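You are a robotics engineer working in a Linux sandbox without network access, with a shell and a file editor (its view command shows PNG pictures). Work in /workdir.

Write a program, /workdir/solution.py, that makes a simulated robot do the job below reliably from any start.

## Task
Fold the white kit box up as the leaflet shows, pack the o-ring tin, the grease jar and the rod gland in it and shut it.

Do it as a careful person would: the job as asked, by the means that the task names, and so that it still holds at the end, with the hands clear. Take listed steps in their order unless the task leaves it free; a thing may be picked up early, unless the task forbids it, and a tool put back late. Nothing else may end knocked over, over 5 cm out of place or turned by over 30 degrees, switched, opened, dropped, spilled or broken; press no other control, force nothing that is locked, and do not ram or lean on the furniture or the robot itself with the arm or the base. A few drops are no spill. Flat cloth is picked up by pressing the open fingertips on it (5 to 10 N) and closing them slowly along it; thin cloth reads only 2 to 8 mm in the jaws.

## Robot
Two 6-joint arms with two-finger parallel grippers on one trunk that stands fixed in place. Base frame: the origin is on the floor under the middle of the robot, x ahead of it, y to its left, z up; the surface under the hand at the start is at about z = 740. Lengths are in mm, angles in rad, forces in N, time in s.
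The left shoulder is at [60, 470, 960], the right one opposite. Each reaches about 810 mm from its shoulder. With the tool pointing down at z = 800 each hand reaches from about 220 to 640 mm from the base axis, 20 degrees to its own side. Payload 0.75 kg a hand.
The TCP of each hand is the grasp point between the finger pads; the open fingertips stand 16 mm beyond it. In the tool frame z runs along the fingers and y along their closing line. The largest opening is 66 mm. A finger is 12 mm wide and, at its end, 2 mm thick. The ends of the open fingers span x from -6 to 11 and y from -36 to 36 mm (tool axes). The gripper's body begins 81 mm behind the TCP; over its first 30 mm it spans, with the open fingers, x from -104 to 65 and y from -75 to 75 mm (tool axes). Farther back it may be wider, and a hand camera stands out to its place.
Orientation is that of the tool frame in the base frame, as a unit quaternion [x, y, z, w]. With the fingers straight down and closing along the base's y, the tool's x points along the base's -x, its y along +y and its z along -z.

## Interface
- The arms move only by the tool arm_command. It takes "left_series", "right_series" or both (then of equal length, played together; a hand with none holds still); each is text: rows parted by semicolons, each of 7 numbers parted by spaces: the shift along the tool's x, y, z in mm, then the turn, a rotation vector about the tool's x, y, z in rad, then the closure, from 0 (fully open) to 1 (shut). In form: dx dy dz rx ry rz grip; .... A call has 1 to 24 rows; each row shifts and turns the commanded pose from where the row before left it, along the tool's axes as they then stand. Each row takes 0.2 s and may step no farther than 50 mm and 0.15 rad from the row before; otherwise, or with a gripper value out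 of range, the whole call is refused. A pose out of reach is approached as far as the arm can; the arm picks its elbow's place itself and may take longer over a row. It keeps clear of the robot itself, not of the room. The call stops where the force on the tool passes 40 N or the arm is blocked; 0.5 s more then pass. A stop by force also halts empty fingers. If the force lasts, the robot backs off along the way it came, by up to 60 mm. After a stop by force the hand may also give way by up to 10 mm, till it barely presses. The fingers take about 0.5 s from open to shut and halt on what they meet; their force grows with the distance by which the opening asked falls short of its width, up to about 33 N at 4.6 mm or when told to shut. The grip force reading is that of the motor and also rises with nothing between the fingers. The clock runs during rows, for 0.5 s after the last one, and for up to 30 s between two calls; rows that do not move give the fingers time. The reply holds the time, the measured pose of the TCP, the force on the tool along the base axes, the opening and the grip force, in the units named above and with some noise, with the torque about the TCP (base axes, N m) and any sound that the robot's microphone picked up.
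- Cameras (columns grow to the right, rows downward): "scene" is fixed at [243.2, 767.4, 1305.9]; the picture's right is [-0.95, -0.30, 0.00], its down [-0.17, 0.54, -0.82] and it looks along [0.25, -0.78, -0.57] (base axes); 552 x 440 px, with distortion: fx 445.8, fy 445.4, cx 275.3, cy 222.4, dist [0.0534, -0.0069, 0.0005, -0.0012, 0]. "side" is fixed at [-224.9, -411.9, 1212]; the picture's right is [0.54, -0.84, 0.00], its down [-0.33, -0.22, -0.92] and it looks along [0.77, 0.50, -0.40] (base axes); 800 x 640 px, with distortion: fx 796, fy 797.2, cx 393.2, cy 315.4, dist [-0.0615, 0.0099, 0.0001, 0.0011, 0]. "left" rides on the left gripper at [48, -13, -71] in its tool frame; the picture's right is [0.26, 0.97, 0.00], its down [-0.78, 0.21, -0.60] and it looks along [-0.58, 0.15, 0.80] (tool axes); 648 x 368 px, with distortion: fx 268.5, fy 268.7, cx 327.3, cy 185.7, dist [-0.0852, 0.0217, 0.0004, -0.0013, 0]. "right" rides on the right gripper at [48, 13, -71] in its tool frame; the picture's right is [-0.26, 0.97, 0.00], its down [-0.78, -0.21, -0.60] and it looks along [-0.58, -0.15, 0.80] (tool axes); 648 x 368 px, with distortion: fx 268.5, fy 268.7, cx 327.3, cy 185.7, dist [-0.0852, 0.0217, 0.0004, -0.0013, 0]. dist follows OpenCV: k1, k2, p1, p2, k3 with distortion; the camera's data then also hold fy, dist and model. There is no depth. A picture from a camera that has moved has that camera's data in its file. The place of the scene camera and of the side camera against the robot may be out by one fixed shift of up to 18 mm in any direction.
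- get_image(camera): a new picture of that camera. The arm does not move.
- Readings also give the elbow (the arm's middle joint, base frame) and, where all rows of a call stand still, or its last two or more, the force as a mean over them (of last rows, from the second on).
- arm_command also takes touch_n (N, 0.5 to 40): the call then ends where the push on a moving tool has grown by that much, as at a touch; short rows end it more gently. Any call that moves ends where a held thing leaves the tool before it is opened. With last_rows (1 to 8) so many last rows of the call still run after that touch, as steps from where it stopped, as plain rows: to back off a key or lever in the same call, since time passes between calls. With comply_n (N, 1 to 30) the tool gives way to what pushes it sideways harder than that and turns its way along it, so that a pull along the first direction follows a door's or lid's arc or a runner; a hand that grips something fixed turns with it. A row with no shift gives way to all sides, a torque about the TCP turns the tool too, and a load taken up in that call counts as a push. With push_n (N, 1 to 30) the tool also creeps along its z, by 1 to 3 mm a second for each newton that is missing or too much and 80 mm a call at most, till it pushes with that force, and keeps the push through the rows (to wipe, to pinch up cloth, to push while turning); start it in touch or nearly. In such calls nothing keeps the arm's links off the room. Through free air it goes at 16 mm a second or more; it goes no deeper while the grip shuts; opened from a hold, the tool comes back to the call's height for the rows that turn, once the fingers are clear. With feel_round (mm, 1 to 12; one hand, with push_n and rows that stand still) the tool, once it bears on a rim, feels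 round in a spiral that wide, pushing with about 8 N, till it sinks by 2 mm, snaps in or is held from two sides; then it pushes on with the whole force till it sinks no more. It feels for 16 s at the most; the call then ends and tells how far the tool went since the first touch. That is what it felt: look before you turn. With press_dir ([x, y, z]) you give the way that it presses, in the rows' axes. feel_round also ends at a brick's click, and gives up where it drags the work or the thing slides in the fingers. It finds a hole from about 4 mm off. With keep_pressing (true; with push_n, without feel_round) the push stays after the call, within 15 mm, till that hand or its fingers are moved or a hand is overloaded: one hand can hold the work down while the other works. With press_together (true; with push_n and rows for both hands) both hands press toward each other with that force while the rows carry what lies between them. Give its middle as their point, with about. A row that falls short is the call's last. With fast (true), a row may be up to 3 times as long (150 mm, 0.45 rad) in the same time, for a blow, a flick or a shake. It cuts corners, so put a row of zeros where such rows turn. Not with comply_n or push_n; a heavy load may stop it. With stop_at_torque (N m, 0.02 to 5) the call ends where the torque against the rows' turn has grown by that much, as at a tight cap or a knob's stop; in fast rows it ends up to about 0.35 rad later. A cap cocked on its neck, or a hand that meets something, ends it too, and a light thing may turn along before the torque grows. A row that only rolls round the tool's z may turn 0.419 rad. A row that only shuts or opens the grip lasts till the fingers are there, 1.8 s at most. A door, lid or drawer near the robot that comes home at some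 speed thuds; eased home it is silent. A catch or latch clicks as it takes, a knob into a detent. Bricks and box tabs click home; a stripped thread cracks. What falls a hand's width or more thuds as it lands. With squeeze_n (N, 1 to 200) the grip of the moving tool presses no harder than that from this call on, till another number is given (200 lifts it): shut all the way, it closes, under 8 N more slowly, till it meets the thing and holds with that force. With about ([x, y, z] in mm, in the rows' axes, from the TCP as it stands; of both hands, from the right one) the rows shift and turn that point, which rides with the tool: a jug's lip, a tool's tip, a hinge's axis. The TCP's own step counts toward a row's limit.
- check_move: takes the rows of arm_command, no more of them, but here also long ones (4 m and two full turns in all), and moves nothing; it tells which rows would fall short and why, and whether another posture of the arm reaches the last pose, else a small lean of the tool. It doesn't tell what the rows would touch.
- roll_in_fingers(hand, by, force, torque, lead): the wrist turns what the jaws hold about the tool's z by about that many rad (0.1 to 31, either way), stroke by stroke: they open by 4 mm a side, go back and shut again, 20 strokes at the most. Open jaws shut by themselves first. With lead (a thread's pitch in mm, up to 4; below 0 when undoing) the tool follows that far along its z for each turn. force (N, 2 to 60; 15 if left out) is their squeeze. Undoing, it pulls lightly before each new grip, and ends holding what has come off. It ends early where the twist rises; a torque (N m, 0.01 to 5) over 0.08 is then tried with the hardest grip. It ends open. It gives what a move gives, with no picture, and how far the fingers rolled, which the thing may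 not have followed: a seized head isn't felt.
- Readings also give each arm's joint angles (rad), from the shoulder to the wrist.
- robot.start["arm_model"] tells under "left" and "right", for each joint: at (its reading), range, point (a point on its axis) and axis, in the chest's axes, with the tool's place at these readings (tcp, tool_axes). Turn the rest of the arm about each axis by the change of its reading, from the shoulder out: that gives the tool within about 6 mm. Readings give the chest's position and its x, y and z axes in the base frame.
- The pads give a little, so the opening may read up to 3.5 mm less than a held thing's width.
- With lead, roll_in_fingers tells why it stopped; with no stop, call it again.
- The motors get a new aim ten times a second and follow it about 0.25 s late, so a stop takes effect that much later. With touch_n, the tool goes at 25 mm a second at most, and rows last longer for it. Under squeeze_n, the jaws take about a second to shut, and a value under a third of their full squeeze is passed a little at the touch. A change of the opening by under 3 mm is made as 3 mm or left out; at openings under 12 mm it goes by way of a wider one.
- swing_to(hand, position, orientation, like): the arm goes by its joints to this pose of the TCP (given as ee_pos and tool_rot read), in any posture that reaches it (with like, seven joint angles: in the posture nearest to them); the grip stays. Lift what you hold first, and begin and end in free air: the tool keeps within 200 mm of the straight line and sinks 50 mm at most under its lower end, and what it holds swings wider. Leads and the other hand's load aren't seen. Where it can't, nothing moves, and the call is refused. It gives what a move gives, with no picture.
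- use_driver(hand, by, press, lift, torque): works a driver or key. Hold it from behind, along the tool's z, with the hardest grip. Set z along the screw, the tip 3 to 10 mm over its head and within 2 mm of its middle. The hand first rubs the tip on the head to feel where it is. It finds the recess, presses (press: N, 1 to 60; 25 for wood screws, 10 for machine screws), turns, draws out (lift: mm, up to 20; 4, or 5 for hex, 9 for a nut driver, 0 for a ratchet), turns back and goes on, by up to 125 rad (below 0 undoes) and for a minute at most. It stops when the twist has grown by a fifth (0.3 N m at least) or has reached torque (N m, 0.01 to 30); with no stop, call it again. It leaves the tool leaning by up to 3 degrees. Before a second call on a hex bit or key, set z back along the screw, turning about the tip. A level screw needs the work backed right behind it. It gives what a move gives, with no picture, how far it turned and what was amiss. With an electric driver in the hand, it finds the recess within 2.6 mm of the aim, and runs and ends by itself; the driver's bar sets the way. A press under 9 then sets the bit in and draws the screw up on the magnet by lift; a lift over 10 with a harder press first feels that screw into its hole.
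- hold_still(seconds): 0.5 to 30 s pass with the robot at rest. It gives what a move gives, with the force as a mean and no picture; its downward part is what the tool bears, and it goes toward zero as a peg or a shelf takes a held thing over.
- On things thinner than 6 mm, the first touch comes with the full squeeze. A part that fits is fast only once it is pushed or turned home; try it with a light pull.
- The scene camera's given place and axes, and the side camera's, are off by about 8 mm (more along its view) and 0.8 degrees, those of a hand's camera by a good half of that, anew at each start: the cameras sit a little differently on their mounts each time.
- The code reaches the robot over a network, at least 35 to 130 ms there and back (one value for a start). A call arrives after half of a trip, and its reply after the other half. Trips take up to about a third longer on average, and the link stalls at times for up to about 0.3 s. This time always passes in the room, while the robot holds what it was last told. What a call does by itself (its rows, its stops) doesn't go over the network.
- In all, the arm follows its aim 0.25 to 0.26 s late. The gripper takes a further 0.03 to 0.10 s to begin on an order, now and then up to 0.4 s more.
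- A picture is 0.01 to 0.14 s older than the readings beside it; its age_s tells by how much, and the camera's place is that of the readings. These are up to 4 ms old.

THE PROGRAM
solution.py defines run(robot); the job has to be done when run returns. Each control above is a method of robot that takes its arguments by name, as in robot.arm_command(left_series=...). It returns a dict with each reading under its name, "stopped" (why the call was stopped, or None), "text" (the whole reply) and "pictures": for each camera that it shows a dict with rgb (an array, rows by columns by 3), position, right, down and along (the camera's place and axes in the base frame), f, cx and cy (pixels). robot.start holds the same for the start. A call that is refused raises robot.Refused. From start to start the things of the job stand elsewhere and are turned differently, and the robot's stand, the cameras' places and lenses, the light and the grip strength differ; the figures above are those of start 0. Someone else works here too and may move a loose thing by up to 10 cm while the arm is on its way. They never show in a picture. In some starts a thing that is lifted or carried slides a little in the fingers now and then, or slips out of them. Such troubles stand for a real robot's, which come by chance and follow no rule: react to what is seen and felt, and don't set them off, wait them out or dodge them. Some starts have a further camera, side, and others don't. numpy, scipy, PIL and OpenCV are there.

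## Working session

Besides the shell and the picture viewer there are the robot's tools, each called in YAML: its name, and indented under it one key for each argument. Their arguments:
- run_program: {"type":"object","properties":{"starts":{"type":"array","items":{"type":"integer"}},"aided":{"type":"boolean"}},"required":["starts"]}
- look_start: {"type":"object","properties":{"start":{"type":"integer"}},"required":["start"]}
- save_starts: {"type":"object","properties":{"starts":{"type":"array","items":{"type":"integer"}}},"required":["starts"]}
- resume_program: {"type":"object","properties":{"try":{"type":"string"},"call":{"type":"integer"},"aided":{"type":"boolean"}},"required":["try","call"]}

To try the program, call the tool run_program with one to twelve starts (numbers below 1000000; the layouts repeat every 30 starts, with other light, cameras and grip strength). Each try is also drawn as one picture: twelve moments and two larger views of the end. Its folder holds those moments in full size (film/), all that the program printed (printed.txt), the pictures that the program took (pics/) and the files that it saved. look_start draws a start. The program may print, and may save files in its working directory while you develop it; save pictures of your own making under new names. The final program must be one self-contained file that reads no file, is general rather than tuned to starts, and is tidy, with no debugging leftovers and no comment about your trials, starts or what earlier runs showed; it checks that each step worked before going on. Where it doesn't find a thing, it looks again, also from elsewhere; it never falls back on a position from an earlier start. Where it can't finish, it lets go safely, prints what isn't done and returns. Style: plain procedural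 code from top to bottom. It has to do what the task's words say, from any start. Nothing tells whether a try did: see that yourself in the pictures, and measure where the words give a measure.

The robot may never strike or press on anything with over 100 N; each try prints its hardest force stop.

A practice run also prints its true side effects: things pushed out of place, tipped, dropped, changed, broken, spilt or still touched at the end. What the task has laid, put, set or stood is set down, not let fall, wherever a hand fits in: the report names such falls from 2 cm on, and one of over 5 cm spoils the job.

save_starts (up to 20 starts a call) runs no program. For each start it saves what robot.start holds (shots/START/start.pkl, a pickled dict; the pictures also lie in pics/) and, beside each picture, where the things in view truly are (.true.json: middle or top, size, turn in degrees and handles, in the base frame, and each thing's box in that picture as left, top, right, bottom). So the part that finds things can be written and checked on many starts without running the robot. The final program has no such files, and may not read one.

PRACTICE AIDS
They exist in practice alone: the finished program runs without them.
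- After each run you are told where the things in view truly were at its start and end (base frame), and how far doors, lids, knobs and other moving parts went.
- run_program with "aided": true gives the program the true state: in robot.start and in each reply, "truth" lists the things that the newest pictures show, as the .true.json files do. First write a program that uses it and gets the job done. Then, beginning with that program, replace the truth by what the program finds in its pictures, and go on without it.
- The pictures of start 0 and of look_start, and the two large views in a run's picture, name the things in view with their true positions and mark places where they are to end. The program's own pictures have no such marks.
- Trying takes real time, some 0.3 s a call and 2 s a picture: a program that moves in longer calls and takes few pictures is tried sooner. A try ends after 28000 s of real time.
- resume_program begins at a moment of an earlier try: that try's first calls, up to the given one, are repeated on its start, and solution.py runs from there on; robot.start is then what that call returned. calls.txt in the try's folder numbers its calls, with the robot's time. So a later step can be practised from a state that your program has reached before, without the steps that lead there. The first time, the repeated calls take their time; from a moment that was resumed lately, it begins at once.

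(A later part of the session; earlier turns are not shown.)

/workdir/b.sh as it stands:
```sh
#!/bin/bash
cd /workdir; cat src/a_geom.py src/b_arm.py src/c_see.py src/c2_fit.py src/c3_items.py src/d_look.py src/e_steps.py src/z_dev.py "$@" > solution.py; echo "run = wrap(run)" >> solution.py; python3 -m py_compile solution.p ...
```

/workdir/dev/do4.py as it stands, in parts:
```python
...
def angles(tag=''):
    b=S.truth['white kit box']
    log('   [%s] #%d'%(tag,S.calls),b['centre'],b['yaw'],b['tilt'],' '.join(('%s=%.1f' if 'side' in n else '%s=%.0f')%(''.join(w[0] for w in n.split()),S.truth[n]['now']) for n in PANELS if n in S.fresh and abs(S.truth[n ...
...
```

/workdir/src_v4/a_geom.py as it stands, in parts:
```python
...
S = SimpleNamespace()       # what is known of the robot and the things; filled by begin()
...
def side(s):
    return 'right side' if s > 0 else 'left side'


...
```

run_program:
  starts: [108,198,228,258,288,318]
  aided: true

```text
start 108: the program crashed; ended at 179 s after 109 calls; force stops 0; side effects: kit box inner is still touched; picture: runs/094_start108/film.png
truly, at the start (base frame, mm): white kit box middle [295.0, 168.0, 741.0], turned 42.0 degrees; o-ring tin middle [534.0, 3.0, 751.0], turned 76.0 degrees; white kit box inside top [294.0, 169.0, 743.0], turned 42.0 degrees; grease jar middle [551.0, -161.0, 752.0], turned -159.0 degrees; rod gland middle [391.0, -51.0, 751.0], turned 113.0 degrees; white kit box right side middle [386.0, 251.0, 741.0], turned to 0.0 degrees (shut 90.0, open 0.0); white kit box front wall middle [372.0, 85.0, 741.0], turned to -0.0 degrees (shut 90.0, open 0.0); white kit box right front ear middle [462.0, 168.0, 741.0], turned to -0.0 degrees (shut 90.0, open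 0.0); white kit box wall top middle [392.0, 62.0, 741.0], turned to -0.0 degrees (shut 90.0, open 0.0); white kit box left front ear middle [281.0, 2.0, 741.0], turned to -0.0 degrees (shut 90.0, open 0.0); white kit box inner wall middle [412.0, 41.0, 741.0], turned to -0.0 degrees (shut 90.0, open 0.0); white kit box back wall middle [219.0, 252.0, 741.0], turned to -0.0 degrees (shut 90.0, open 0.0); white kit box right back ear middle [310.0, 334.0, 741.0], turned to 0.0 degrees (shut 90.0, open 0.0); white kit box left side middle [205.0, 85.0, 741.0], turned to 0.0 degrees (shut 90.0, open 0.0); white kit box left back ear middle [129.0, 168.0, 741.0], turned to 0.0 degrees (shut 90.0, open 0.0); white kit box lid middle [146.0, 332.0, 741.0], turned to 0.0 degrees (shut 90.0, open 0.0)
truly, at the end (base frame, mm): white kit box middle [296.0, 169.0, 742.0], turned 43.0 degrees; o-ring tin middle [600.0, -292.0, 751.0], turned 88.0 degrees; white kit box inside top [295.0, 171.0, 743.0], turned 43.0 degrees; grease jar middle [578.0, -235.0, 752.0], turned -166.0 degrees; rod gland middle [628.0, -155.0, 751.0], turned 50.0 degrees; white kit box inner wall middle [413.0, 43.0, 741.0], turned to 0.1 degrees (shut 90.0, open 0.0); white kit box wall top middle [393.0, 64.0, 741.0], turned to -0.1 degrees (shut 90.0, open 0.0); white kit box front wall middle [373.0, 86.0, 741.0], turned to -0.0 degrees (shut 90.0, open 0.0); white kit box left front ear middle [282.0, 3.0, 741.0], turned to 0.0 degrees (shut 90.0, open 0.0); white kit box left side middle [205.0, 86.0, 741.0], turned to 0.0 degrees (shut 90.0, open 0.0); white kit box right front ear middle [462.0, 170.0, 742.0], turned to -0.0 degrees (shut 90.0, open 0.0); white kit box right side middle [386.0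, 253.0, 742.0], turned to -0.0 degrees (shut 90.0, open 0.0); white kit box left back ear middle [129.0, 169.0, 742.0], turned to 0.0 degrees (shut 90.0, open 0.0); white kit box back wall middle [219.0, 253.0, 742.0], turned to 0.0 degrees (shut 90.0, open 0.0); white kit box right back ear middle [310.0, 336.0, 742.0], turned to 0.0 degrees (shut 90.0, open 0.0); white kit box right lid wing middle [226.0, 411.0, 742.0], turned to -0.0 degrees (shut 90.0, open 0.0)
truly, parts that move: white kit box right side turns from 90 (shut) to 0 (open) degrees: 0 at the start, 0 to 0 on the way, -0 at the end; white kit box front wall turns from 90 (shut) to 0 (open) degrees: -0 at the start, -0 to -0 on the way, -0 at the end; white kit box right front ear turns from 90 (shut) to 0 (open) degrees: -0 at the start, -0 to -0 on the way, -0 at the end; white kit box wall top turns from 90 (shut) to 0 (open) degrees: -0 at the start, -0.1 to -0 on the way, -0.1 at the end; white kit box left front ear turns from 90 (shut) to 0 (open) degrees: -0 at the start, -0 to -0 on the way, 0 at the end; white kit box inner wall turns from 90 (shut) to 0 (open) degrees: -0 at the start, -0 to 0.1 on the way, 0.1 at the end; white kit box back wall turns from 90 (shut) to 0 (open) degrees: -0 at the start, -0 to -0 on the way, 0 at the end; white kit box right back ear turns from 90 (shut) to 0 (open) degrees: 0 at the start, 0 to 0 on the way, 0 at the end
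Traceback (most recent call last):
  File "solution.py", line 1931, in run
    try: main(Spy(robot))
         ~~~~^^^^^^^^^^^^
  File "solution.py", line 1864, in run
    fold_tray()
    ~~~~~~~~~^^
  File "solution.py", line 1826, in fold_tray
    until(lambda: lies_at(NEAR_SIDE_PLACE), lambda: slide_blank(NEAR_SIDE_PLACE), 'sliding the blank into reach', 6)
    ~~~~~^^^^^^^^^^^^^^^^^^^^^^^^^^^^^^^^^^^^^^^^^^^^^^^^^^^^^^^^^^^^^^^^^^^^^^^^^^^^^^^^^^^^^^^^^^^^^^^^^^^^^^^^^^^
  File "solution.py", line 995, in until
    step()
    ~~~~^^
  File "solution.py", line 1826, in <lambda>
    until(lambda: lies_at(NEAR_SIDE_PLACE), lambda: slide_blank(NEAR_SIDE_PLACE), 'sliding the blank into reach', 6)
                                                    ~~~~~~~~~~~^^^^^^^^^^^^^^^^^
  File "solution.py", line 1147, in slide_blank
    poses, farther_in = dragging_poses(hand, places)
                        ~~~~~~~~~~~~~~^^^^^^^^^^^^^^
  File "solution.py", line 1127, in dragging_poses
    spots += [(65, 100), (-65, 100)] * (S.angles[side(-1)] < 5)
             ~~~~~~~~~~~~~~~~~~~~~~~~^~~~~~~~~~~~~~~~~~~~~~~~~~
TypeError: can't multiply sequence by non-int of type 'numpy.bool'

start 198: the program crashed; ended at 174 s after 105 calls; force stops 0; side effects: kit box inner is still touched; picture: runs/094_start198/film.png
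truly, at the start (base frame, mm): white kit box middle [295.0, 168.0, 741.0], turned 42.0 degrees; o-ring tin middle [534.0, 3.0, 751.0], turned 76.0 degrees; white kit box inside top [294.0, 169.0, 743.0], turned 42.0 degrees; grease jar middle [551.0, -161.0, 752.0], turned -159.0 degrees; rod gland middle [391.0, -51.0, 751.0], turned 113.0 degrees; white kit box right side middle [386.0, 251.0, 741.0], turned to 0.0 degrees (shut 90.0, open 0.0); white kit box right front ear middle [462.0, 168.0, 741.0], turned to -0.0 degrees (shut 90.0, open 0.0); white kit box front wall middle [372.0, 85.0, 741.0], turned to -0.0 degrees (shut 90.0, open 0.0); white kit box right back ear middle [310.0, 334.0, 741.0], turned to 0.0 degrees (shut 90.0, open 0.0); white kit box wall top middle [392.0, 62.0, 741.0], turned to -0.0 degrees (shut 90.0, open 0.0); white kit box back wall middle [219.0, 252.0, 741.0], turned to -0.0 degrees (shut 90.0, open 0.0); white kit box inner wall middle [412.0, 41.0, 741.0], turned to -0.0 degrees (shut 90.0, open 0.0); white kit box left side middle [205.0, 85.0, 741.0], turned to 0.0 degrees (shut 90.0, open 0.0); white kit box left front ear middle [281.0, 2.0, 741.0], turned to -0.0 degrees (shut 90.0, open 0.0); white kit box left back ear middle [129.0, 168.0, 741.0], turned to 0.0 degrees (shut 90.0, open 0.0); white kit box right lid wing middle [227.0, 410.0, 741.0], turned to 0.0 degrees (shut 90.0, open 0.0)
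truly, at the end (base frame, mm): white kit box middle [296.0, 170.0, 742.0], turned 43.0 degrees; o-ring tin middle [599.0, -293.0, 751.0], turned 89.0 degrees; white kit box inside top [295.0, 171.0, 743.0], turned 43.0 degrees; grease jar middle [576.0, -234.0, 752.0], turned -167.0 degrees; rod gland middle [627.0, -153.0, 751.0], turned 50.0 degrees; white kit box inner wall middle [413.0, 43.0, 741.0], turned to 0.1 degrees (shut 90.0, open 0.0); white kit box wall top middle [393.0, 64.0, 741.0], turned to -0.0 degrees (shut 90.0, open 0.0); white kit box front wall middle [373.0, 86.0, 741.0], turned to -0.0 degrees (shut 90.0, open 0.0); white kit box left front ear middle [282.0, 3.0, 741.0], turned to 0.0 degrees (shut 90.0, open 0.0); white kit box left side middle [205.0, 86.0, 741.0], turned to 0.0 degrees (shut 90.0, open 0.0); white kit box right front ear middle [463.0, 170.0, 742.0], turned to 0.0 degrees (shut 90.0, open 0.0); white kit box right side middle [386.0, 253.0, 742.0], turned to -0.0 degrees (shut 90.0, open 0.0); white kit box back wall middle [219.0, 253.0, 742.0], turned to 0.0 degrees (shut 90.0, open 0.0); white kit box left back ear middle [129.0, 169.0, 742.0], turned to 0.0 degrees (shut 90.0, open 0.0); white kit box right back ear middle [310.0, 336.0, 742.0], turned to 0.0 degrees (shut 90.0, open 0.0); white kit box right lid wing middle [226.0, 411.0, 742.0], turned to -0.0 degrees (shut 90.0, open 0.0)
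truly, parts that move: white kit box right side turns from 90 (shut) to 0 (open) degrees: 0 at the start, 0 to 0 on the way, -0 at the end; white kit box right front ear turns from 90 (shut) to 0 (open) degrees: -0 at the start, -0 to -0 on the way, 0 at the end; white kit box front wall turns from 90 (shut) to 0 (open) degrees: -0 at the start, -0 to -0 on the way, -0 at the end; white kit box right back ear turns from 90 (shut) to 0 (open) degrees: 0 at the start, 0 to 0 on the way, 0 at the end; white kit box wall top turns from 90 (shut) to 0 (open) degrees: -0 at the start, -0 to -0 on the way, -0 at the end; white kit box back wall turns from 90 (shut) to 0 (open) degrees: -0 at the start, -0 to -0 on the way, 0 at the end; white kit box inner wall turns from 90 (shut) to 0 (open) degrees: -0 at the start, -0 to 0.1 on the way, 0.1 at the end; white kit box left side turns from 90 (shut) to 0 (open) degrees: 0 at the start, 0 to 0 on the way, 0 at the end
Traceback (most recent call last):
  File "solution.py", line 1931, in run
    try: main(Spy(robot))
         ~~~~^^^^^^^^^^^^
  File "solution.py", line 1864, in run
    fold_tray()
    ~~~~~~~~~^^
  File "solution.py", line 1826, in fold_tray
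    until(lambda: lies_at(NEAR_SIDE_PLACE), lambda: slide_blank(NEAR_SIDE_PLACE), 'sliding the blank into reach', 6)
    ~~~~~^^^^^^^^^^^^^^^^^^^^^^^^^^^^^^^^^^^^^^^^^^^^^^^^^^^^^^^^^^^^^^^^^^^^^^^^^^^^^^^^^^^^^^^^^^^^^^^^^^^^^^^^^^^
  File "solution.py", line 995, in until
    step()
    ~~~~^^
  File "solution.py", line 1826, in <lambda>
    until(lambda: lies_at(NEAR_SIDE_PLACE), lambda: slide_blank(NEAR_SIDE_PLACE), 'sliding the blank into reach', 6)
                                                    ~~~~~~~~~~~^^^^^^^^^^^^^^^^^
  File "solution.py", line 1147, in slide_blank
    poses, farther_in = dragging_poses(hand, places)
                        ~~~~~~~~~~~~~~^^^^^^^^^^^^^^
  File "solution.py", line 1127, in dragging_poses
    spots += [(65, 100), (-65, 100)] * (S.angles[side(-1)] < 5)
             ~~~~~~~~~~~~~~~~~~~~~~~~^~~~~~~~~~~~~~~~~~~~~~~~~~
TypeError: can't multiply sequence by non-int of type 'numpy.bool'

start 228: the program crashed; ended at 188 s after 119 calls; force stops 0; side effects: kit box inner is still touched; picture: runs/094_start228/film.png
truly, at the start (base frame, mm): white kit box middle [296.0, 168.0, 741.0], turned 42.0 degrees; o-ring tin middle [534.0, 3.0, 751.0], turned 75.0 degrees; white kit box inside top [294.0, 169.0, 743.0], turned 42.0 degrees; grease jar middle [551.0, -161.0, 752.0], turned -159.0 degrees; rod gland middle [391.0, -51.0, 751.0], turned 113.0 degrees; white kit box left front ear middle [281.0, 2.0, 741.0], turned to -0.0 degrees (shut 90.0, open 0.0); white kit box inner wall middle [412.0, 41.0, 741.0], turned to -0.0 degrees (shut 90.0, open 0.0); white kit box wall top middle [392.0, 62.0, 741.0], turned to -0.0 degrees (shut 90.0, open 0.0); white kit box front wall middle [372.0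, 84.0, 741.0], turned to -0.0 degrees (shut 90.0, open 0.0); white kit box left side middle [205.0, 85.0, 741.0], turned to 0.0 degrees (shut 90.0, open 0.0); white kit box back wall middle [219.0, 252.0, 741.0], turned to -0.0 degrees (shut 90.0, open 0.0); white kit box right side middle [386.0, 251.0, 741.0], turned to 0.0 degrees (shut 90.0, open 0.0); white kit box right front ear middle [462.0, 168.0, 741.0], turned to -0.0 degrees (shut 90.0, open 0.0); white kit box right back ear middle [310.0, 334.0, 741.0], turned to 0.0 degrees (shut 90.0, open 0.0); white kit box left back ear middle [129.0, 168.0, 741.0], turned to 0.0 degrees (shut 90.0, open 0.0); white kit box lid middle [146.0, 332.0, 741.0], turned to 0.0 degrees (shut 90.0, open 0.0)
truly, at the end (base frame, mm): white kit box middle [296.0, 169.0, 742.0], turned 43.0 degrees; o-ring tin middle [591.0, -296.0, 751.0], turned 98.0 degrees; white kit box inside top [294.0, 170.0, 743.0], turned 43.0 degrees; grease jar middle [574.0, -228.0, 752.0], turned -166.0 degrees; rod gland middle [637.0, -156.0, 751.0], turned 50.0 degrees; white kit box inner wall middle [412.0, 42.0, 741.0], turned to 0.1 degrees (shut 90.0, open 0.0); white kit box wall top middle [392.0, 63.0, 741.0], turned to -0.1 degrees (shut 90.0, open 0.0); white kit box front wall middle [372.0, 85.0, 741.0], turned to -0.0 degrees (shut 90.0, open 0.0); white kit box left front ear middle [281.0, 3.0, 741.0], turned to 0.0 degrees (shut 90.0, open 0.0); white kit box left side middle [205.0, 85.0, 741.0], turned to 0.0 degrees (shut 90.0, open 0.0); white kit box right front ear middle [462.0, 169.0, 742.0], turned to -0.0 degrees (shut 90.0, open 0.0); white kit box right side middle [386.0, 252.0, 742.0], turned to -0.0 degrees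 (shut 90.0, open 0.0); white kit box back wall middle [219.0, 252.0, 742.0], turned to -0.0 degrees (shut 90.0, open 0.0); white kit box left back ear middle [129.0, 169.0, 742.0], turned to 0.0 degrees (shut 90.0, open 0.0); white kit box right back ear middle [310.0, 335.0, 742.0], turned to -0.0 degrees (shut 90.0, open 0.0); white kit box right lid wing middle [227.0, 410.0, 742.0], turned to -0.0 degrees (shut 90.0, open 0.0)
truly, parts that move: white kit box left front ear turns from 90 (shut) to 0 (open) degrees: -0 at the start, -0 to -0 on the way, 0 at the end; white kit box inner wall turns from 90 (shut) to 0 (open) degrees: -0 at the start, -0 to 0.1 on the way, 0.1 at the end; white kit box wall top turns from 90 (shut) to 0 (open) degrees: -0 at the start, -0.1 to -0 on the way, -0.1 at the end; white kit box front wall turns from 90 (shut) to 0 (open) degrees: -0 at the start, -0 to -0 on the way, -0 at the end; white kit box left side turns from 90 (shut) to 0 (open) degrees: 0 at the start, 0 to 0 on the way, 0 at the end; white kit box back wall turns from 90 (shut) to 0 (open) degrees: -0 at the start, -0 to -0 on the way, -0 at the end; white kit box right side turns from 90 (shut) to 0 (open) degrees: 0 at the start, 0 to 0 on the way, -0 at the end; white kit box right front ear turns from 90 (shut) to 0 (open) degrees: -0 at the start, -0 to -0 on the way, -0 at the end
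Traceback (most recent call last):
  File "solution.py", line 1931, in run
    try: main(Spy(robot))
         ~~~~^^^^^^^^^^^^
  File "solution.py", line 1864, in run
    fold_tray()
    ~~~~~~~~~^^
  File "solution.py", line 1826, in fold_tray
    until(lambda: lies_at(NEAR_SIDE_PLACE), lambda: slide_blank(NEAR_SIDE_PLACE), 'sliding the blank into reach', 6)
    ~~~~~^^^^^^^^^^^^^^^^^^^^^^^^^^^^^^^^^^^^^^^^^^^^^^^^^^^^^^^^^^^^^^^^^^^^^^^^^^^^^^^^^^^^^^^^^^^^^^^^^^^^^^^^^^^
  File "solution.py", line 995, in until
    step()
    ~~~~^^
  File "solution.py", line 1826, in <lambda>
    until(lambda: lies_at(NEAR_SIDE_PLACE), lambda: slide_blank(NEAR_SIDE_PLACE), 'sliding the blank into reach', 6)
                                                    ~~~~~~~~~~~^^^^^^^^^^^^^^^^^
  File "solution.py", line 1147, in slide_blank
    poses, farther_in = dragging_poses(hand, places)
                        ~~~~~~~~~~~~~~^^^^^^^^^^^^^^
  File "solution.py", line 1127, in dragging_poses
    spots += [(65, 100), (-65, 100)] * (S.angles[side(-1)] < 5)
             ~~~~~~~~~~~~~~~~~~~~~~~~^~~~~~~~~~~~~~~~~~~~~~~~~~
TypeError: can't multiply sequence by non-int of type 'numpy.bool'

start 258: the program crashed; ended at 217 s after 134 calls; force stops 0; side effects: kit box inner is still touched; picture: runs/094_start258/film.png
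truly, at the start (base frame, mm): white kit box middle [295.0, 168.0, 741.0], turned 42.0 degrees; o-ring tin middle [534.0, 3.0, 751.0], turned 76.0 degrees; white kit box inside top [294.0, 169.0, 743.0], turned 42.0 degrees; grease jar middle [551.0, -161.0, 752.0], turned -159.0 degrees; rod gland middle [391.0, -51.0, 751.0], turned 113.0 degrees; white kit box right side middle [386.0, 251.0, 741.0], turned to 0.0 degrees (shut 90.0, open 0.0); white kit box right front ear middle [462.0, 168.0, 741.0], turned to -0.0 degrees (shut 90.0, open 0.0); white kit box front wall middle [372.0, 85.0, 741.0], turned to -0.0 degrees (shut 90.0, open 0.0); white kit box left front ear middle [281.0, 2.0, 741.0], turned to -0.0 degrees (shut 90.0, open 0.0); white kit box wall top middle [392.0, 62.0, 741.0], turned to -0.0 degrees (shut 90.0, open 0.0); white kit box right back ear middle [310.0, 334.0, 741.0], turned to 0.0 degrees (shut 90.0, open 0.0); white kit box inner wall middle [412.0, 41.0, 741.0], turned to -0.0 degrees (shut 90.0, open 0.0); white kit box back wall middle [219.0, 252.0, 741.0], turned to -0.0 degrees (shut 90.0, open 0.0); white kit box left side middle [205.0, 85.0, 741.0], turned to 0.0 degrees (shut 90.0, open 0.0); white kit box left back ear middle [129.0, 168.0, 741.0], turned to 0.0 degrees (shut 90.0, open 0.0); white kit box right lid wing middle [227.0, 410.0, 741.0], turned to 0.0 degrees (shut 90.0, open 0.0)
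truly, at the end (base frame, mm): white kit box middle [296.0, 170.0, 742.0], turned 43.0 degrees; o-ring tin middle [670.0, -232.0, 751.0], turned 52.0 degrees; white kit box inside top [295.0, 171.0, 743.0], turned 43.0 degrees; grease jar middle [577.0, -236.0, 752.0], turned -166.0 degrees; rod gland middle [627.0, -152.0, 751.0], turned 53.0 degrees; white kit box inner wall middle [413.0, 43.0, 741.0], turned to 0.1 degrees (shut 90.0, open 0.0); white kit box wall top middle [393.0, 65.0, 741.0], turned to -0.1 degrees (shut 90.0, open 0.0); white kit box front wall middle [373.0, 87.0, 742.0], turned to -0.0 degrees (shut 90.0, open 0.0); white kit box left front ear middle [282.0, 4.0, 741.0], turned to 0.0 degrees (shut 90.0, open 0.0); white kit box left side middle [205.0, 86.0, 741.0], turned to 0.0 degrees (shut 90.0, open 0.0); white kit box right front ear middle [463.0, 171.0, 742.0], turned to -0.0 degrees (shut 90.0, open 0.0); white kit box right side middle [386.0, 254.0, 742.0], turned to -0.0 degrees (shut 90.0, open 0.0); white kit box back wall middle [219.0, 253.0, 742.0], turned to -0.0 degrees (shut 90.0, open 0.0); white kit box left back ear middle [129.0, 169.0, 742.0], turned to 0.0 degrees (shut 90.0, open 0.0); white kit box right back ear middle [310.0, 336.0, 742.0], turned to 0.0 degrees (shut 90.0, open 0.0); white kit box right lid wing middle [226.0, 411.0, 742.0], turned to 0.0 degrees (shut 90.0, open 0.0)
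truly, parts that move: white kit box right side turns from 90 (shut) to 0 (open) degrees: 0 at the start, 0 to 0 on the way, -0 at the end; white kit box right front ear turns from 90 (shut) to 0 (open) degrees: -0 at the start, -0 to -0 on the way, -0 at the end; white kit box front wall turns from 90 (shut) to 0 (open) degrees: -0 at the start, -0 to -0 on the way, -0 at the end; white kit box left front ear turns from 90 (shut) to 0 (open) degrees: -0 at the start, -0 to -0 on the way, 0 at the end; white kit box wall top turns from 90 (shut) to 0 (open) degrees: -0 at the start, -0.1 to -0 on the way, -0.1 at the end; white kit box right back ear turns from 90 (shut) to 0 (open) degrees: 0 at the start, 0 to 0 on the way, 0 at the end; white kit box inner wall turns from 90 (shut) to 0 (open) degrees: -0 at the start, -0 to 0.1 on the way, 0.1 at the end; white kit box back wall turns from 90 (shut) to 0 (open) degrees: -0 at the start, -0 to -0 on the way, -0 at the end
making room for the blank: stopped in row 6 (right hand): the held thing left the tool; the commanded pose is now the measured one; trying again
Traceback (most recent call last):
  File "solution.py", line 1931, in run
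    try: main(Spy(robot))
         ~~~~^^^^^^^^^^^^
  File "solution.py", line 1864, in run
    fold_tray()
    ~~~~~~~~~^^
  File "solution.py", line 1826, in fold_tray
    until(lambda: lies_at(NEAR_SIDE_PLACE), lambda: slide_blank(NEAR_SIDE_PLACE), 'sliding the blank into reach', 6)
    ~~~~~^^^^^^^^^^^^^^^^^^^^^^^^^^^^^^^^^^^^^^^^^^^^^^^^^^^^^^^^^^^^^^^^^^^^^^^^^^^^^^^^^^^^^^^^^^^^^^^^^^^^^^^^^^^
  File "solution.py", line 995, in until
    step()
    ~~~~^^
  File "solution.py", line 1826, in <lambda>
    until(lambda: lies_at(NEAR_SIDE_PLACE), lambda: slide_blank(NEAR_SIDE_PLACE), 'sliding the blank into reach', 6)
                                                    ~~~~~~~~~~~^^^^^^^^^^^^^^^^^
  File "solution.py", line 1147, in slide_blank
    poses, farther_in = dragging_poses(hand, places)
                        ~~~~~~~~~~~~~~^^^^^^^^^^^^^^
  File "solution.py", line 1127, in dragging_poses
    spots += [(65, 100), (-65, 100)] * (S.angles[side(-1)] < 5)
             ~~~~~~~~~~~~~~~~~~~~~~~~^~~~~~~~~~~~~~~~~~~~~~~~~~
TypeError: can't multiply sequence by non-int of type 'numpy.bool'

start 288: the program crashed; ended at 178 s after 105 calls; force stops 0; side effects: kit box inner is still touched; picture: runs/094_start288/film.png
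truly, at the start (base frame, mm): white kit box middle [296.0, 168.0, 741.0], turned 42.0 degrees; o-ring tin middle [534.0, 3.0, 751.0], turned 75.0 degrees; white kit box inside top [294.0, 169.0, 743.0], turned 42.0 degrees; grease jar middle [551.0, -161.0, 752.0], turned -159.0 degrees; rod gland middle [391.0, -51.0, 751.0], turned 113.0 degrees; white kit box left front ear middle [281.0, 2.0, 741.0], turned to -0.0 degrees (shut 90.0, open 0.0); white kit box right side middle [386.0, 251.0, 741.0], turned to 0.0 degrees (shut 90.0, open 0.0); white kit box right front ear middle [462.0, 168.0, 741.0], turned to -0.0 degrees (shut 90.0, open 0.0); white kit box front wall middle [372.0, 84.0, 741.0], turned to -0.0 degrees (shut 90.0, open 0.0); white kit box inner wall middle [412.0, 41.0, 741.0], turned to -0.0 degrees (shut 90.0, open 0.0); white kit box wall top middle [392.0, 62.0, 741.0], turned to -0.0 degrees (shut 90.0, open 0.0); white kit box right back ear middle [310.0, 334.0, 741.0], turned to 0.0 degrees (shut 90.0, open 0.0); white kit box back wall middle [219.0, 252.0, 741.0], turned to -0.0 degrees (shut 90.0, open 0.0); white kit box left side middle [205.0, 85.0, 741.0], turned to 0.0 degrees (shut 90.0, open 0.0); white kit box left back ear middle [129.0, 168.0, 741.0], turned to 0.0 degrees (shut 90.0, open 0.0); white kit box right lid wing middle [227.0, 410.0, 741.0], turned to 0.0 degrees (shut 90.0, open 0.0)
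truly, at the end (base frame, mm): white kit box middle [296.0, 169.0, 742.0], turned 43.0 degrees; o-ring tin middle [601.0, -291.0, 751.0], turned 89.0 degrees; white kit box inside top [295.0, 170.0, 743.0], turned 43.0 degrees; grease jar middle [577.0, -233.0, 752.0], turned -166.0 degrees; rod gland middle [626.0, -152.0, 751.0], turned 51.0 degrees; white kit box inner wall middle [412.0, 42.0, 741.0], turned to 0.1 degrees (shut 90.0, open 0.0); white kit box wall top middle [392.0, 63.0, 741.0], turned to -0.1 degrees (shut 90.0, open 0.0); white kit box front wall middle [372.0, 85.0, 741.0], turned to -0.1 degrees (shut 90.0, open 0.0); white kit box left front ear middle [281.0, 3.0, 742.0], turned to 0.0 degrees (shut 90.0, open 0.0); white kit box left side middle [205.0, 85.0, 742.0], turned to 0.0 degrees (shut 90.0, open 0.0); white kit box right front ear middle [462.0, 169.0, 742.0], turned to -0.0 degrees (shut 90.0, open 0.0); white kit box right side middle [386.0, 252.0, 742.0], turned to -0.0 degrees (shut 90.0, open 0.0); white kit box back wall middle [219.0, 252.0, 742.0], turned to -0.0 degrees (shut 90.0, open 0.0); white kit box left back ear middle [129.0, 169.0, 742.0], turned to 0.0 degrees (shut 90.0, open 0.0); white kit box right back ear middle [310.0, 335.0, 742.0], turned to -0.0 degrees (shut 90.0, open 0.0); white kit box right lid wing middle [227.0, 410.0, 742.0], turned to -0.0 degrees (shut 90.0, open 0.0)
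truly, parts that move: white kit box left front ear turns from 90 (shut) to 0 (open) degrees: -0 at the start, -0 to -0 on the way, 0 at the end; white kit box right side turns from 90 (shut) to 0 (open) degrees: 0 at the start, 0 to 0 on the way, -0 at the end; white kit box right front ear turns from 90 (shut) to 0 (open) degrees: -0 at the start, -0 to -0 on the way, -0 at the end; white kit box front wall turns from 90 (shut) to 0 (open) degrees: -0 at the start, -0.1 to -0 on the way, -0.1 at the end; white kit box inner wall turns from 90 (shut) to 0 (open) degrees: -0 at the start, -0 to 0.1 on the way, 0.1 at the end; white kit box wall top turns from 90 (shut) to 0 (open) degrees: -0 at the start, -0.1 to -0 on the way, -0.1 at the end; white kit box right back ear turns from 90 (shut) to 0 (open) degrees: 0 at the start, 0 to 0 on the way, -0 at the end; white kit box back wall turns from 90 (shut) to 0 (open) degrees: -0 at the start, -0 to -0 on the way, -0 at the end
Traceback (most recent call last):
  File "solution.py", line 1931, in run
    try: main(Spy(robot))
         ~~~~^^^^^^^^^^^^
  File "solution.py", line 1864, in run
    fold_tray()
    ~~~~~~~~~^^
  File "solution.py", line 1826, in fold_tray
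    until(lambda: lies_at(NEAR_SIDE_PLACE), lambda: slide_blank(NEAR_SIDE_PLACE), 'sliding the blank into reach', 6)
    ~~~~~^^^^^^^^^^^^^^^^^^^^^^^^^^^^^^^^^^^^^^^^^^^^^^^^^^^^^^^^^^^^^^^^^^^^^^^^^^^^^^^^^^^^^^^^^^^^^^^^^^^^^^^^^^^
  File "solution.py", line 995, in until
    step()
    ~~~~^^
  File "solution.py", line 1826, in <lambda>
    until(lambda: lies_at(NEAR_SIDE_PLACE), lambda: slide_blank(NEAR_SIDE_PLACE), 'sliding the blank into reach', 6)
                                                    ~~~~~~~~~~~^^^^^^^^^^^^^^^^^
  File "solution.py", line 1147, in slide_blank
    poses, farther_in = dragging_poses(hand, places)
                        ~~~~~~~~~~~~~~^^^^^^^^^^^^^^
  File "solution.py", line 1127, in dragging_poses
    spots += [(65, 100), (-65, 100)] * (S.angles[side(-1)] < 5)
             ~~~~~~~~~~~~~~~~~~~~~~~~^~~~~~~~~~~~~~~~~~~~~~~~~~
TypeError: can't multiply sequence by non-int of type 'numpy.bool'

start 318: the program crashed; ended at 182 s after 112 calls; force stops 0; side effects: kit box inner is still touched; picture: runs/094_start318/film.png
truly, at the start (base frame, mm): white kit box middle [296.0, 168.0, 741.0], turned 42.0 degrees; o-ring tin middle [534.0, 3.0, 751.0], turned 75.0 degrees; white kit box inside top [294.0, 169.0, 743.0], turned 42.0 degrees; grease jar middle [551.0, -161.0, 752.0], turned -159.0 degrees; rod gland middle [391.0, -51.0, 751.0], turned 113.0 degrees; white kit box right side middle [386.0, 251.0, 741.0], turned to 0.0 degrees (shut 90.0, open 0.0); white kit box right front ear middle [462.0, 168.0, 741.0], turned to -0.0 degrees (shut 90.0, open 0.0); white kit box right back ear middle [310.0, 334.0, 741.0], turned to 0.0 degrees (shut 90.0, open 0.0); white kit box front wall middle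 [372.0, 84.0, 741.0], turned to -0.0 degrees (shut 90.0, open 0.0); white kit box left front ear middle [281.0, 2.0, 741.0], turned to -0.0 degrees (shut 90.0, open 0.0); white kit box back wall middle [219.0, 252.0, 741.0], turned to -0.0 degrees (shut 90.0, open 0.0); white kit box wall top middle [392.0, 62.0, 741.0], turned to -0.0 degrees (shut 90.0, open 0.0); white kit box inner wall middle [412.0, 41.0, 741.0], turned to -0.0 degrees (shut 90.0, open 0.0); leaflet middle [592.0, 477.0, 873.0], turned -42.0 degrees; white kit box right lid wing middle [227.0, 410.0, 741.0], turned to 0.0 degrees (shut 90.0, open 0.0); white kit box left side middle [205.0, 85.0, 741.0], turned to 0.0 degrees (shut 90.0, open 0.0)
truly, at the end (base frame, mm): white kit box middle [296.0, 170.0, 742.0], turned 43.0 degrees; o-ring tin middle [600.0, -294.0, 751.0], turned 89.0 degrees; white kit box inside top [295.0, 171.0, 743.0], turned 43.0 degrees; grease jar middle [578.0, -235.0, 752.0], turned -167.0 degrees; rod gland middle [627.0, -153.0, 751.0], turned 51.0 degrees; white kit box inner wall middle [413.0, 43.0, 741.0], turned to 0.1 degrees (shut 90.0, open 0.0); white kit box wall top middle [393.0, 65.0, 741.0], turned to -0.1 degrees (shut 90.0, open 0.0); white kit box front wall middle [373.0, 87.0, 742.0], turned to -0.0 degrees (shut 90.0, open 0.0); white kit box left front ear middle [282.0, 4.0, 741.0], turned to 0.0 degrees (shut 90.0, open 0.0); white kit box left side middle [205.0, 86.0, 742.0], turned to 0.0 degrees (shut 90.0, open 0.0); white kit box right front ear middle [463.0, 171.0, 742.0], turned to -0.0 degrees (shut 90.0, open 0.0); white kit box right side middle [386.0, 253.0, 742.0], turned to 0.0 degrees (shut 90.0, open 0.0); white kit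 box back wall middle [219.0, 253.0, 742.0], turned to -0.0 degrees (shut 90.0, open 0.0); white kit box left back ear middle [129.0, 169.0, 742.0], turned to 0.0 degrees (shut 90.0, open 0.0); white kit box right back ear middle [310.0, 336.0, 742.0], turned to 0.0 degrees (shut 90.0, open 0.0); white kit box right lid wing middle [226.0, 411.0, 742.0], turned to -0.0 degrees (shut 90.0, open 0.0)
truly, parts that move: white kit box right side turns from 90 (shut) to 0 (open) degrees: 0 at the start, 0 to 0 on the way, 0 at the end; white kit box right front ear turns from 90 (shut) to 0 (open) degrees: -0 at the start, -0 to -0 on the way, -0 at the end; white kit box right back ear turns from 90 (shut) to 0 (open) degrees: 0 at the start, 0 to 0 on the way, 0 at the end; white kit box front wall turns from 90 (shut) to 0 (open) degrees: -0 at the start, -0 to -0 on the way, -0 at the end; white kit box left front ear turns from 90 (shut) to 0 (open) degrees: -0 at the start, -0 to -0 on the way, 0 at the end; white kit box back wall turns from 90 (shut) to 0 (open) degrees: -0 at the start, -0 to -0 on the way, -0 at the end; white kit box wall top turns from 90 (shut) to 0 (open) degrees: -0 at the start, -0.1 to -0 on the way, -0.1 at the end; white kit box inner wall turns from 90 (shut) to 0 (open) degrees: -0 at the start, -0 to 0.1 on the way, 0.1 at the end
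Traceback (most recent call last):
  File "solution.py", line 1931, in run
    try: main(Spy(robot))
         ~~~~^^^^^^^^^^^^
  File "solution.py", line 1864, in run
    fold_tray()
    ~~~~~~~~~^^
  File "solution.py", line 1826, in fold_tray
    until(lambda: lies_at(NEAR_SIDE_PLACE), lambda: slide_blank(NEAR_SIDE_PLACE), 'sliding the blank into reach', 6)
    ~~~~~^^^^^^^^^^^^^^^^^^^^^^^^^^^^^^^^^^^^^^^^^^^^^^^^^^^^^^^^^^^^^^^^^^^^^^^^^^^^^^^^^^^^^^^^^^^^^^^^^^^^^^^^^^^
  File "solution.py", line 995, in until
    step()
    ~~~~^^
  File "solution.py", line 1826, in <lambda>
    until(lambda: lies_at(NEAR_SIDE_PLACE), lambda: slide_blank(NEAR_SIDE_PLACE), 'sliding the blank into reach', 6)
                                                    ~~~~~~~~~~~^^^^^^^^^^^^^^^^^
  File "solution.py", line 1147, in slide_blank
    poses, farther_in = dragging_poses(hand, places)
                        ~~~~~~~~~~~~~~^^^^^^^^^^^^^^
  File "solution.py", line 1127, in dragging_poses
    spots += [(65, 100), (-65, 100)] * (S.angles[side(-1)] < 5)
             ~~~~~~~~~~~~~~~~~~~~~~~~^~~~~~~~~~~~~~~~~~~~~~~~~~
TypeError: can't multiply sequence by non-int of type 'numpy.bool'
```

```bash
cd /workdir && python3 - <<'E'
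p='src/e_steps.py'; s=open(p).read()
s=s.replace("""        spots += [(65, 100), (-65, 100)] * (S.angles[side(-1)] < 5)
""","""        spots += [(65, 100), (-65, 100)] if S.angles[side(-1)] < 5 else []
""")
open(p,'w').write(s)
E
./b.sh; grep -n "items\|>>\|print\|put_down\|pick_up" runs/094_start258/log.txt | cut -c1-220 | head -70
```

```text
25:#26     clear_the_way/find_items/travel r t=36 at [-231.5 -340.1  289.2] err [-0.9 -0.4 -0.8] F [-12.5, -8.5, -6.7] op 66.0 d 485
26:#28     clear_the_way/find_items/travel r t=39 at [-132.4 -200.9  259.4] err [-0.4 -1.1 -0.6] F [-10.7, -17.0, -4.6] op 66.0 d 562
27:#30     clear_the_way/find_items/travel r t=42 at [-269.3 -265.3  265.4] err [-0.6 -0.   0.4] F [7.4, 11.5, 3.4] op 66.0 d 394
28:#30 * items o0.92(539,-3)e5,-6 g0.93(557,-166)e6,-5 r0.86(398,-54)e7,-3
29:#31     pick_up/look_down_on/travel r t=45 at [ -51.  -410.1  107.9] err [ 0.5  3.1 -0.7] F [-17.5, -10.0, 0.4] op 66.0 d 544
30:#32 * items g0.94(556,-167)e5,-6
31:#33     park/pick_up/move r t=48 at [ -36.2 -416.5   17.9] err [-1.8 -0.4 -2.4] F [3.8, 2.9, 4.5] op 66.0 d 554
32:#35     park/put_down/move r t=52 at [ -50.6 -451.8   55.1] err [-2.   0.4 -1.2] F [22.5, 13.5, -5.7] op 38.6 d 549
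33:#36     park/put_down/travel r t=52 at [ -65.6 -486.9   55.3] err [-0.2  0.1 -1. ] F [21.4, 11.0, -5.9] op 38.6 d 543
34:#37     park/put_down/move r t=54 at [ -67.4 -487.3   29.1] err [-2.  -0.3 -1.2] F [-1.8, -0.9, 3.9] op 38.6 d 542
35:#38     park/put_down/move r t=55 at [ -67.7 -486.8   17.4] err [-2.3  0.2 -1.9] F [-13.8, -5.9, 5.8] op 38.6 d 542
36:#40     park/put_down/move r t=58 at [ -63.6 -486.4   95.6] err [1.8 0.6 0.3] F [-1.3, -0.4, -7.3] op 51.6 d 547
37:#41     put_down/withdraw/move r t=59 at [ -64.3 -486.7  120.8] err [1.1 0.3 0.8] F [-2.4, 0.6, -7.7] op 51.6 d 551
38:#42     put_down/withdraw/travel r t=63 at [-269.3 -265.3  265.7] err [-0.6 -0.1  0.7] F [9.4, 10.4, 0.8] op 65.6 d 394
39:#43     find_items/travel r t=66 at [-229.8 -339.9  289.6] err [ 0.8 -0.2 -0.4] F [-11.2, -7.9, -5.9] op 65.6 d 485
40:#45     find_items/travel r t=68 at [-131.5 -199.4  260.3] err [0.5 0.3 0.3] F [-12.2, -19.3, -7.8] op 65.6 d 562
41:#47     find_items/travel r t=71 at [-268.4 -265.1  265. ] err [ 0.3  0.2 -0. ] F [8.2, 11.4, 3.6] op 65.6 d 394
42:#47 * items o0.93(539,-3)e5,-6 g0.93(581,-241)e4,-5 r0.86(397,-54)e6,-3
43:#48     park/find_items/travel r t=74 at [-230.1 -338.9  289. ] err [ 0.5  0.8 -1. ] F [-11.7, -7.5, -5.9] op 65.6 d 485
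44:#50     park/find_items/travel r t=77 at [-132.9 -200.8  261. ] err [-0.9 -1.1  1. ] F [-13.1, -19.3, -7.1] op 65.6 d 562
45:#52     park/find_items/travel r t=80 at [-331.8 -437.7  290.6] err [-0.2 -0.4  0.6] F [13.3, 5.7, 4.6] op 65.6 d 425
46:#54     park/find_items/travel r t=82 at [-163.1 -385.4  289.7] err [ 1.3  0.3 -0.3] F [-7.2, -5.9, -1.6] op 65.6 d 547
47:#56     park/find_items/travel r t=85 at [-284.8 -266.4  288.8] err [-0.5 -1.8 -1.2] F [10.6, 11.5, 2.3] op 65.6 d 471
48:#58     park/find_items/travel r t=87 at [-268.8 -264.9  265.3] err [-0.1  0.3  0.3] F [9.2, 10.3, 2.3] op 65.6 d 394
49:#58 * items o0.93(539,-4)e5,-7 g0.94(581,-242)e4,-6 r0.86(398,-55)e7,-4
50:#59     pick_up/look_down_on/travel r t=90 at [-110.8 -263.1   95.8] err [ 0.4  0.9 -1.1] F [-10.7, -8.5, 3.2] op 65.6 d 438
51:#60 * items r0.89(396,-55)e5,-4
52:#61     park/pick_up/move r t=93 at [ -80.2 -226.9   21.5] err [1.5 0.5 1.2] F [-9.3, -9.4, 5.8] op 65.6 d 465
53:#63 >> ['stopped in row 6 (right hand): the held thing left the tool; the commanded pose is now the measured one']
54:#63     park/put_down/move r t=97 at [ -63.  -252.    56.3] err [0. 0. 0.] F [0.0, -0.1, -0.8] op 0.0 d 478
55:#63 * print making room for the blank: stopped in row 6 (right hand): the held thing left the tool; the commanded pose is now the measured one; trying again
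60:#68     find_items/travel r t=106 at [-229.8 -338.6  288.8] err [ 0.9  1.  -1.2] F [-11.8, -8.0, -6.9] op 66.0 d 485
61:#70     find_items/travel r t=108 at [-133.  -200.5  261.6] err [-1.  -0.8  1.6] F [-12.3, -18.9, -7.7] op 66.0 d 562
62:#72     find_items/travel r t=112 at [-267.5 -265.3  264.6] err [ 1.2 -0.  -0.4] F [8.5, 10.6, 2.6] op 66.0 d 394
63:#72 * items o0.93(540,-3)e6,-6 g0.93(582,-241)e5,-5 r0.85(400,-55)e7,-3
64:#73     park/find_items/travel r t=115 at [-230.4 -339.2  290.1] err [0.3 0.5 0.1] F [-12.7, -8.3, -7.2] op 66.0 d 485
65:#75     park/find_items/travel r t=117 at [-132.  -199.3  259.4] err [ 0.   0.5 -0.6] F [-12.0, -20.0, -7.8] op 66.0 d 562
66:#77     park/find_items/travel r t=120 at [-332.7 -435.   290.3] err [-1.2  2.2  0.3] F [13.5, 6.2, 4.4] op 66.0 d 425
67:#79     park/find_items/travel r t=123 at [-163.  -386.9  289.3] err [ 1.4 -1.3 -0.7] F [-17.2, -12.0, -7.6] op 66.0 d 547
68:#81     park/find_items/travel r t=125 at [-283.3 -267.8  288.8] err [ 1.  -3.1 -1.2] F [11.1, 11.6, 2.4] op 66.0 d 471
69:#83     park/find_items/travel r t=128 at [-269.3 -265.   265. ] err [-0.7  0.3 -0. ] F [8.3, 11.0, 3.9] op 66.0 d 394
70:#83 * items o0.93(540,-3)e6,-6 g0.93(581,-243)e4,-7 r0.86(400,-55)e7,-3
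71:#84     pick_up/look_down_on/travel r t=130 at [-108.  -266.4   96.4] err [ 1.9 -0.7 -0.5] F [-8.9, -7.7, 4.3] op 66.0 d 439
72:#85 * items r0.88(398,-56)e5,-4
73:#86     park/pick_up/move r t=133 at [ -81.  -229.3   20.4] err [-0.4  0.7  0.2] F [-10.1, -9.3, 6.3] op 66.0 d 465
74:#88     park/put_down/move r t=140 at [  17.  -435.7   52.4] err [-0.2  2.4 -3.8] F [-20.1, -13.0, 1.8] op 44.8 d 547
75:#89     park/put_down/travel r t=142 at [  20.3 -457.2   51.2] err [-1.8  2.8 -5. ] F [-20.2, -11.2, 3.0] op 44.8 d 553
76:#90     park/put_down/move r t=143 at [  22.6 -458.5   28.6] err [ 0.5  1.4 -1.6] F [-13.9, -7.8, 3.7] op 44.8 d 553
77:#91     park/put_down/move r t=144 at [  23.9 -459.1   20.2] err [1.8 0.8 1. ] F [-18.9, -10.1, 5.9] op 44.8 d 553
78:#93     park/put_down/move r t=147 at [  22.6 -459.5   94.8] err [ 0.5  0.5 -0.5] F [-2.5, 0.3, -8.4] op 55.8 d 555
79:#94     put_down/withdraw/move r t=148 at [  22.2 -460.1  120.4] err [ 0.1 -0.1  0.4] F [-1.5, -1.2, -9.0] op 55.8 d 558
80:#95     put_down/withdraw/travel r t=152 at [-267.7 -265.6  266. ] err [ 1.  -0.3  1. ] F [8.3, 8.8, 1.3] op 65.8 d 394
81:#96     find_items/travel r t=155 at [-230.  -339.6  289.8] err [ 0.6  0.  -0.2] F [-11.8, -8.7, -7.2] op 65.8 d 485
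82:#98     find_items/travel r t=157 at [-133.6 -202.2  258.7] err [-1.6 -2.5 -1.3] F [-11.7, -18.5, -7.6] op 65.8 d 562
83:#100     find_items/travel r t=161 at [-269.4 -265.7  265.7] err [-0.7 -0.5  0.7] F [7.4, 10.5, 3.1] op 65.8 d 394
84:#100 * items o0.92(539,-3)e5,-6 g0.93(581,-241)e4,-5 r0.76(632,-158)e5,-6
85:#101     park/find_items/travel r t=164 at [-229.9 -339.2  289. ] err [ 0.8  0.4 -1. ] F [-12.3, -8.9, -6.6] op 65.8 d 485
86:#103     park/find_items/travel r t=166 at [-131.9 -201.   258.9] err [ 0.2 -1.2 -1.1] F [-12.2, -19.1, -7.4] op 65.8 d 562
87:#105     park/find_items/travel r t=169 at [-330.8 -435.9  289.3] err [ 0.7  1.3 -0.7] F [12.4, 4.6, 4.0] op 65.8 d 425
88:#107     park/find_items/travel r t=172 at [-164.3 -385.2  289.8] err [ 0.1  0.4 -0.2] F [-8.2, -6.5, -3.0] op 65.8 d 547
89:#109     park/find_items/travel r t=174 at [-285.5 -265.5  291.7] err [-1.2 -0.8  1.7] F [9.6, 12.4, 2.1] op 65.8 d 471
90:#111     park/find_items/travel r t=176 at [-268.7 -265.   265.2] err [0.  0.2 0.2] F [7.4, 11.4, 4.3] op 65.8 d 394
91:#111 * items o0.93(540,-3)e6,-6 g0.94(580,-242)e3,-6 r0.83(634,-158)e7,-6
92:#112     pick_up/look_down_on/travel r t=180 at [   8.6 -284.9   92.1] err [ 2.1  0.9 -1.2] F [-12.6, -12.2, 3.6] op 65.8 d 510
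93:#113 * items o0.89(538,-2)e4,-5
94:#114     park/pick_up/move r t=183 at [  59.5 -280.7   18.7] err [ 1.4  0.6 -1.4] F [-15.2, -16.0, 6.4] op 65.8 d 561
95:#116     park/put_down/move r t=188 at [  15.  -502.2   52.9] err [-0.6  2.1 -3.2] F [22.4, 12.2, -7.1] op 50.6 d 546
96:#117     park/put_down/travel r t=189 at [  -1.2 -545.3   51.9] err [ 0.8  0.4 -4.3] F [22.0, 11.2, -7.4] op 50.6 d 543
97:#118     park/put_down/move r t=190 at [  -1.1 -545.4   26. ] err [ 0.9  0.3 -4.1] F [-19.0, -7.9, 5.2] op 50.6 d 544
98:#119     park/put_down/move r t=192 at [  -0.1 -545.9   18.8] err [ 2.  -0.1 -0.3] F [-10.3, -5.6, 6.0] op 50.6 d 544
```

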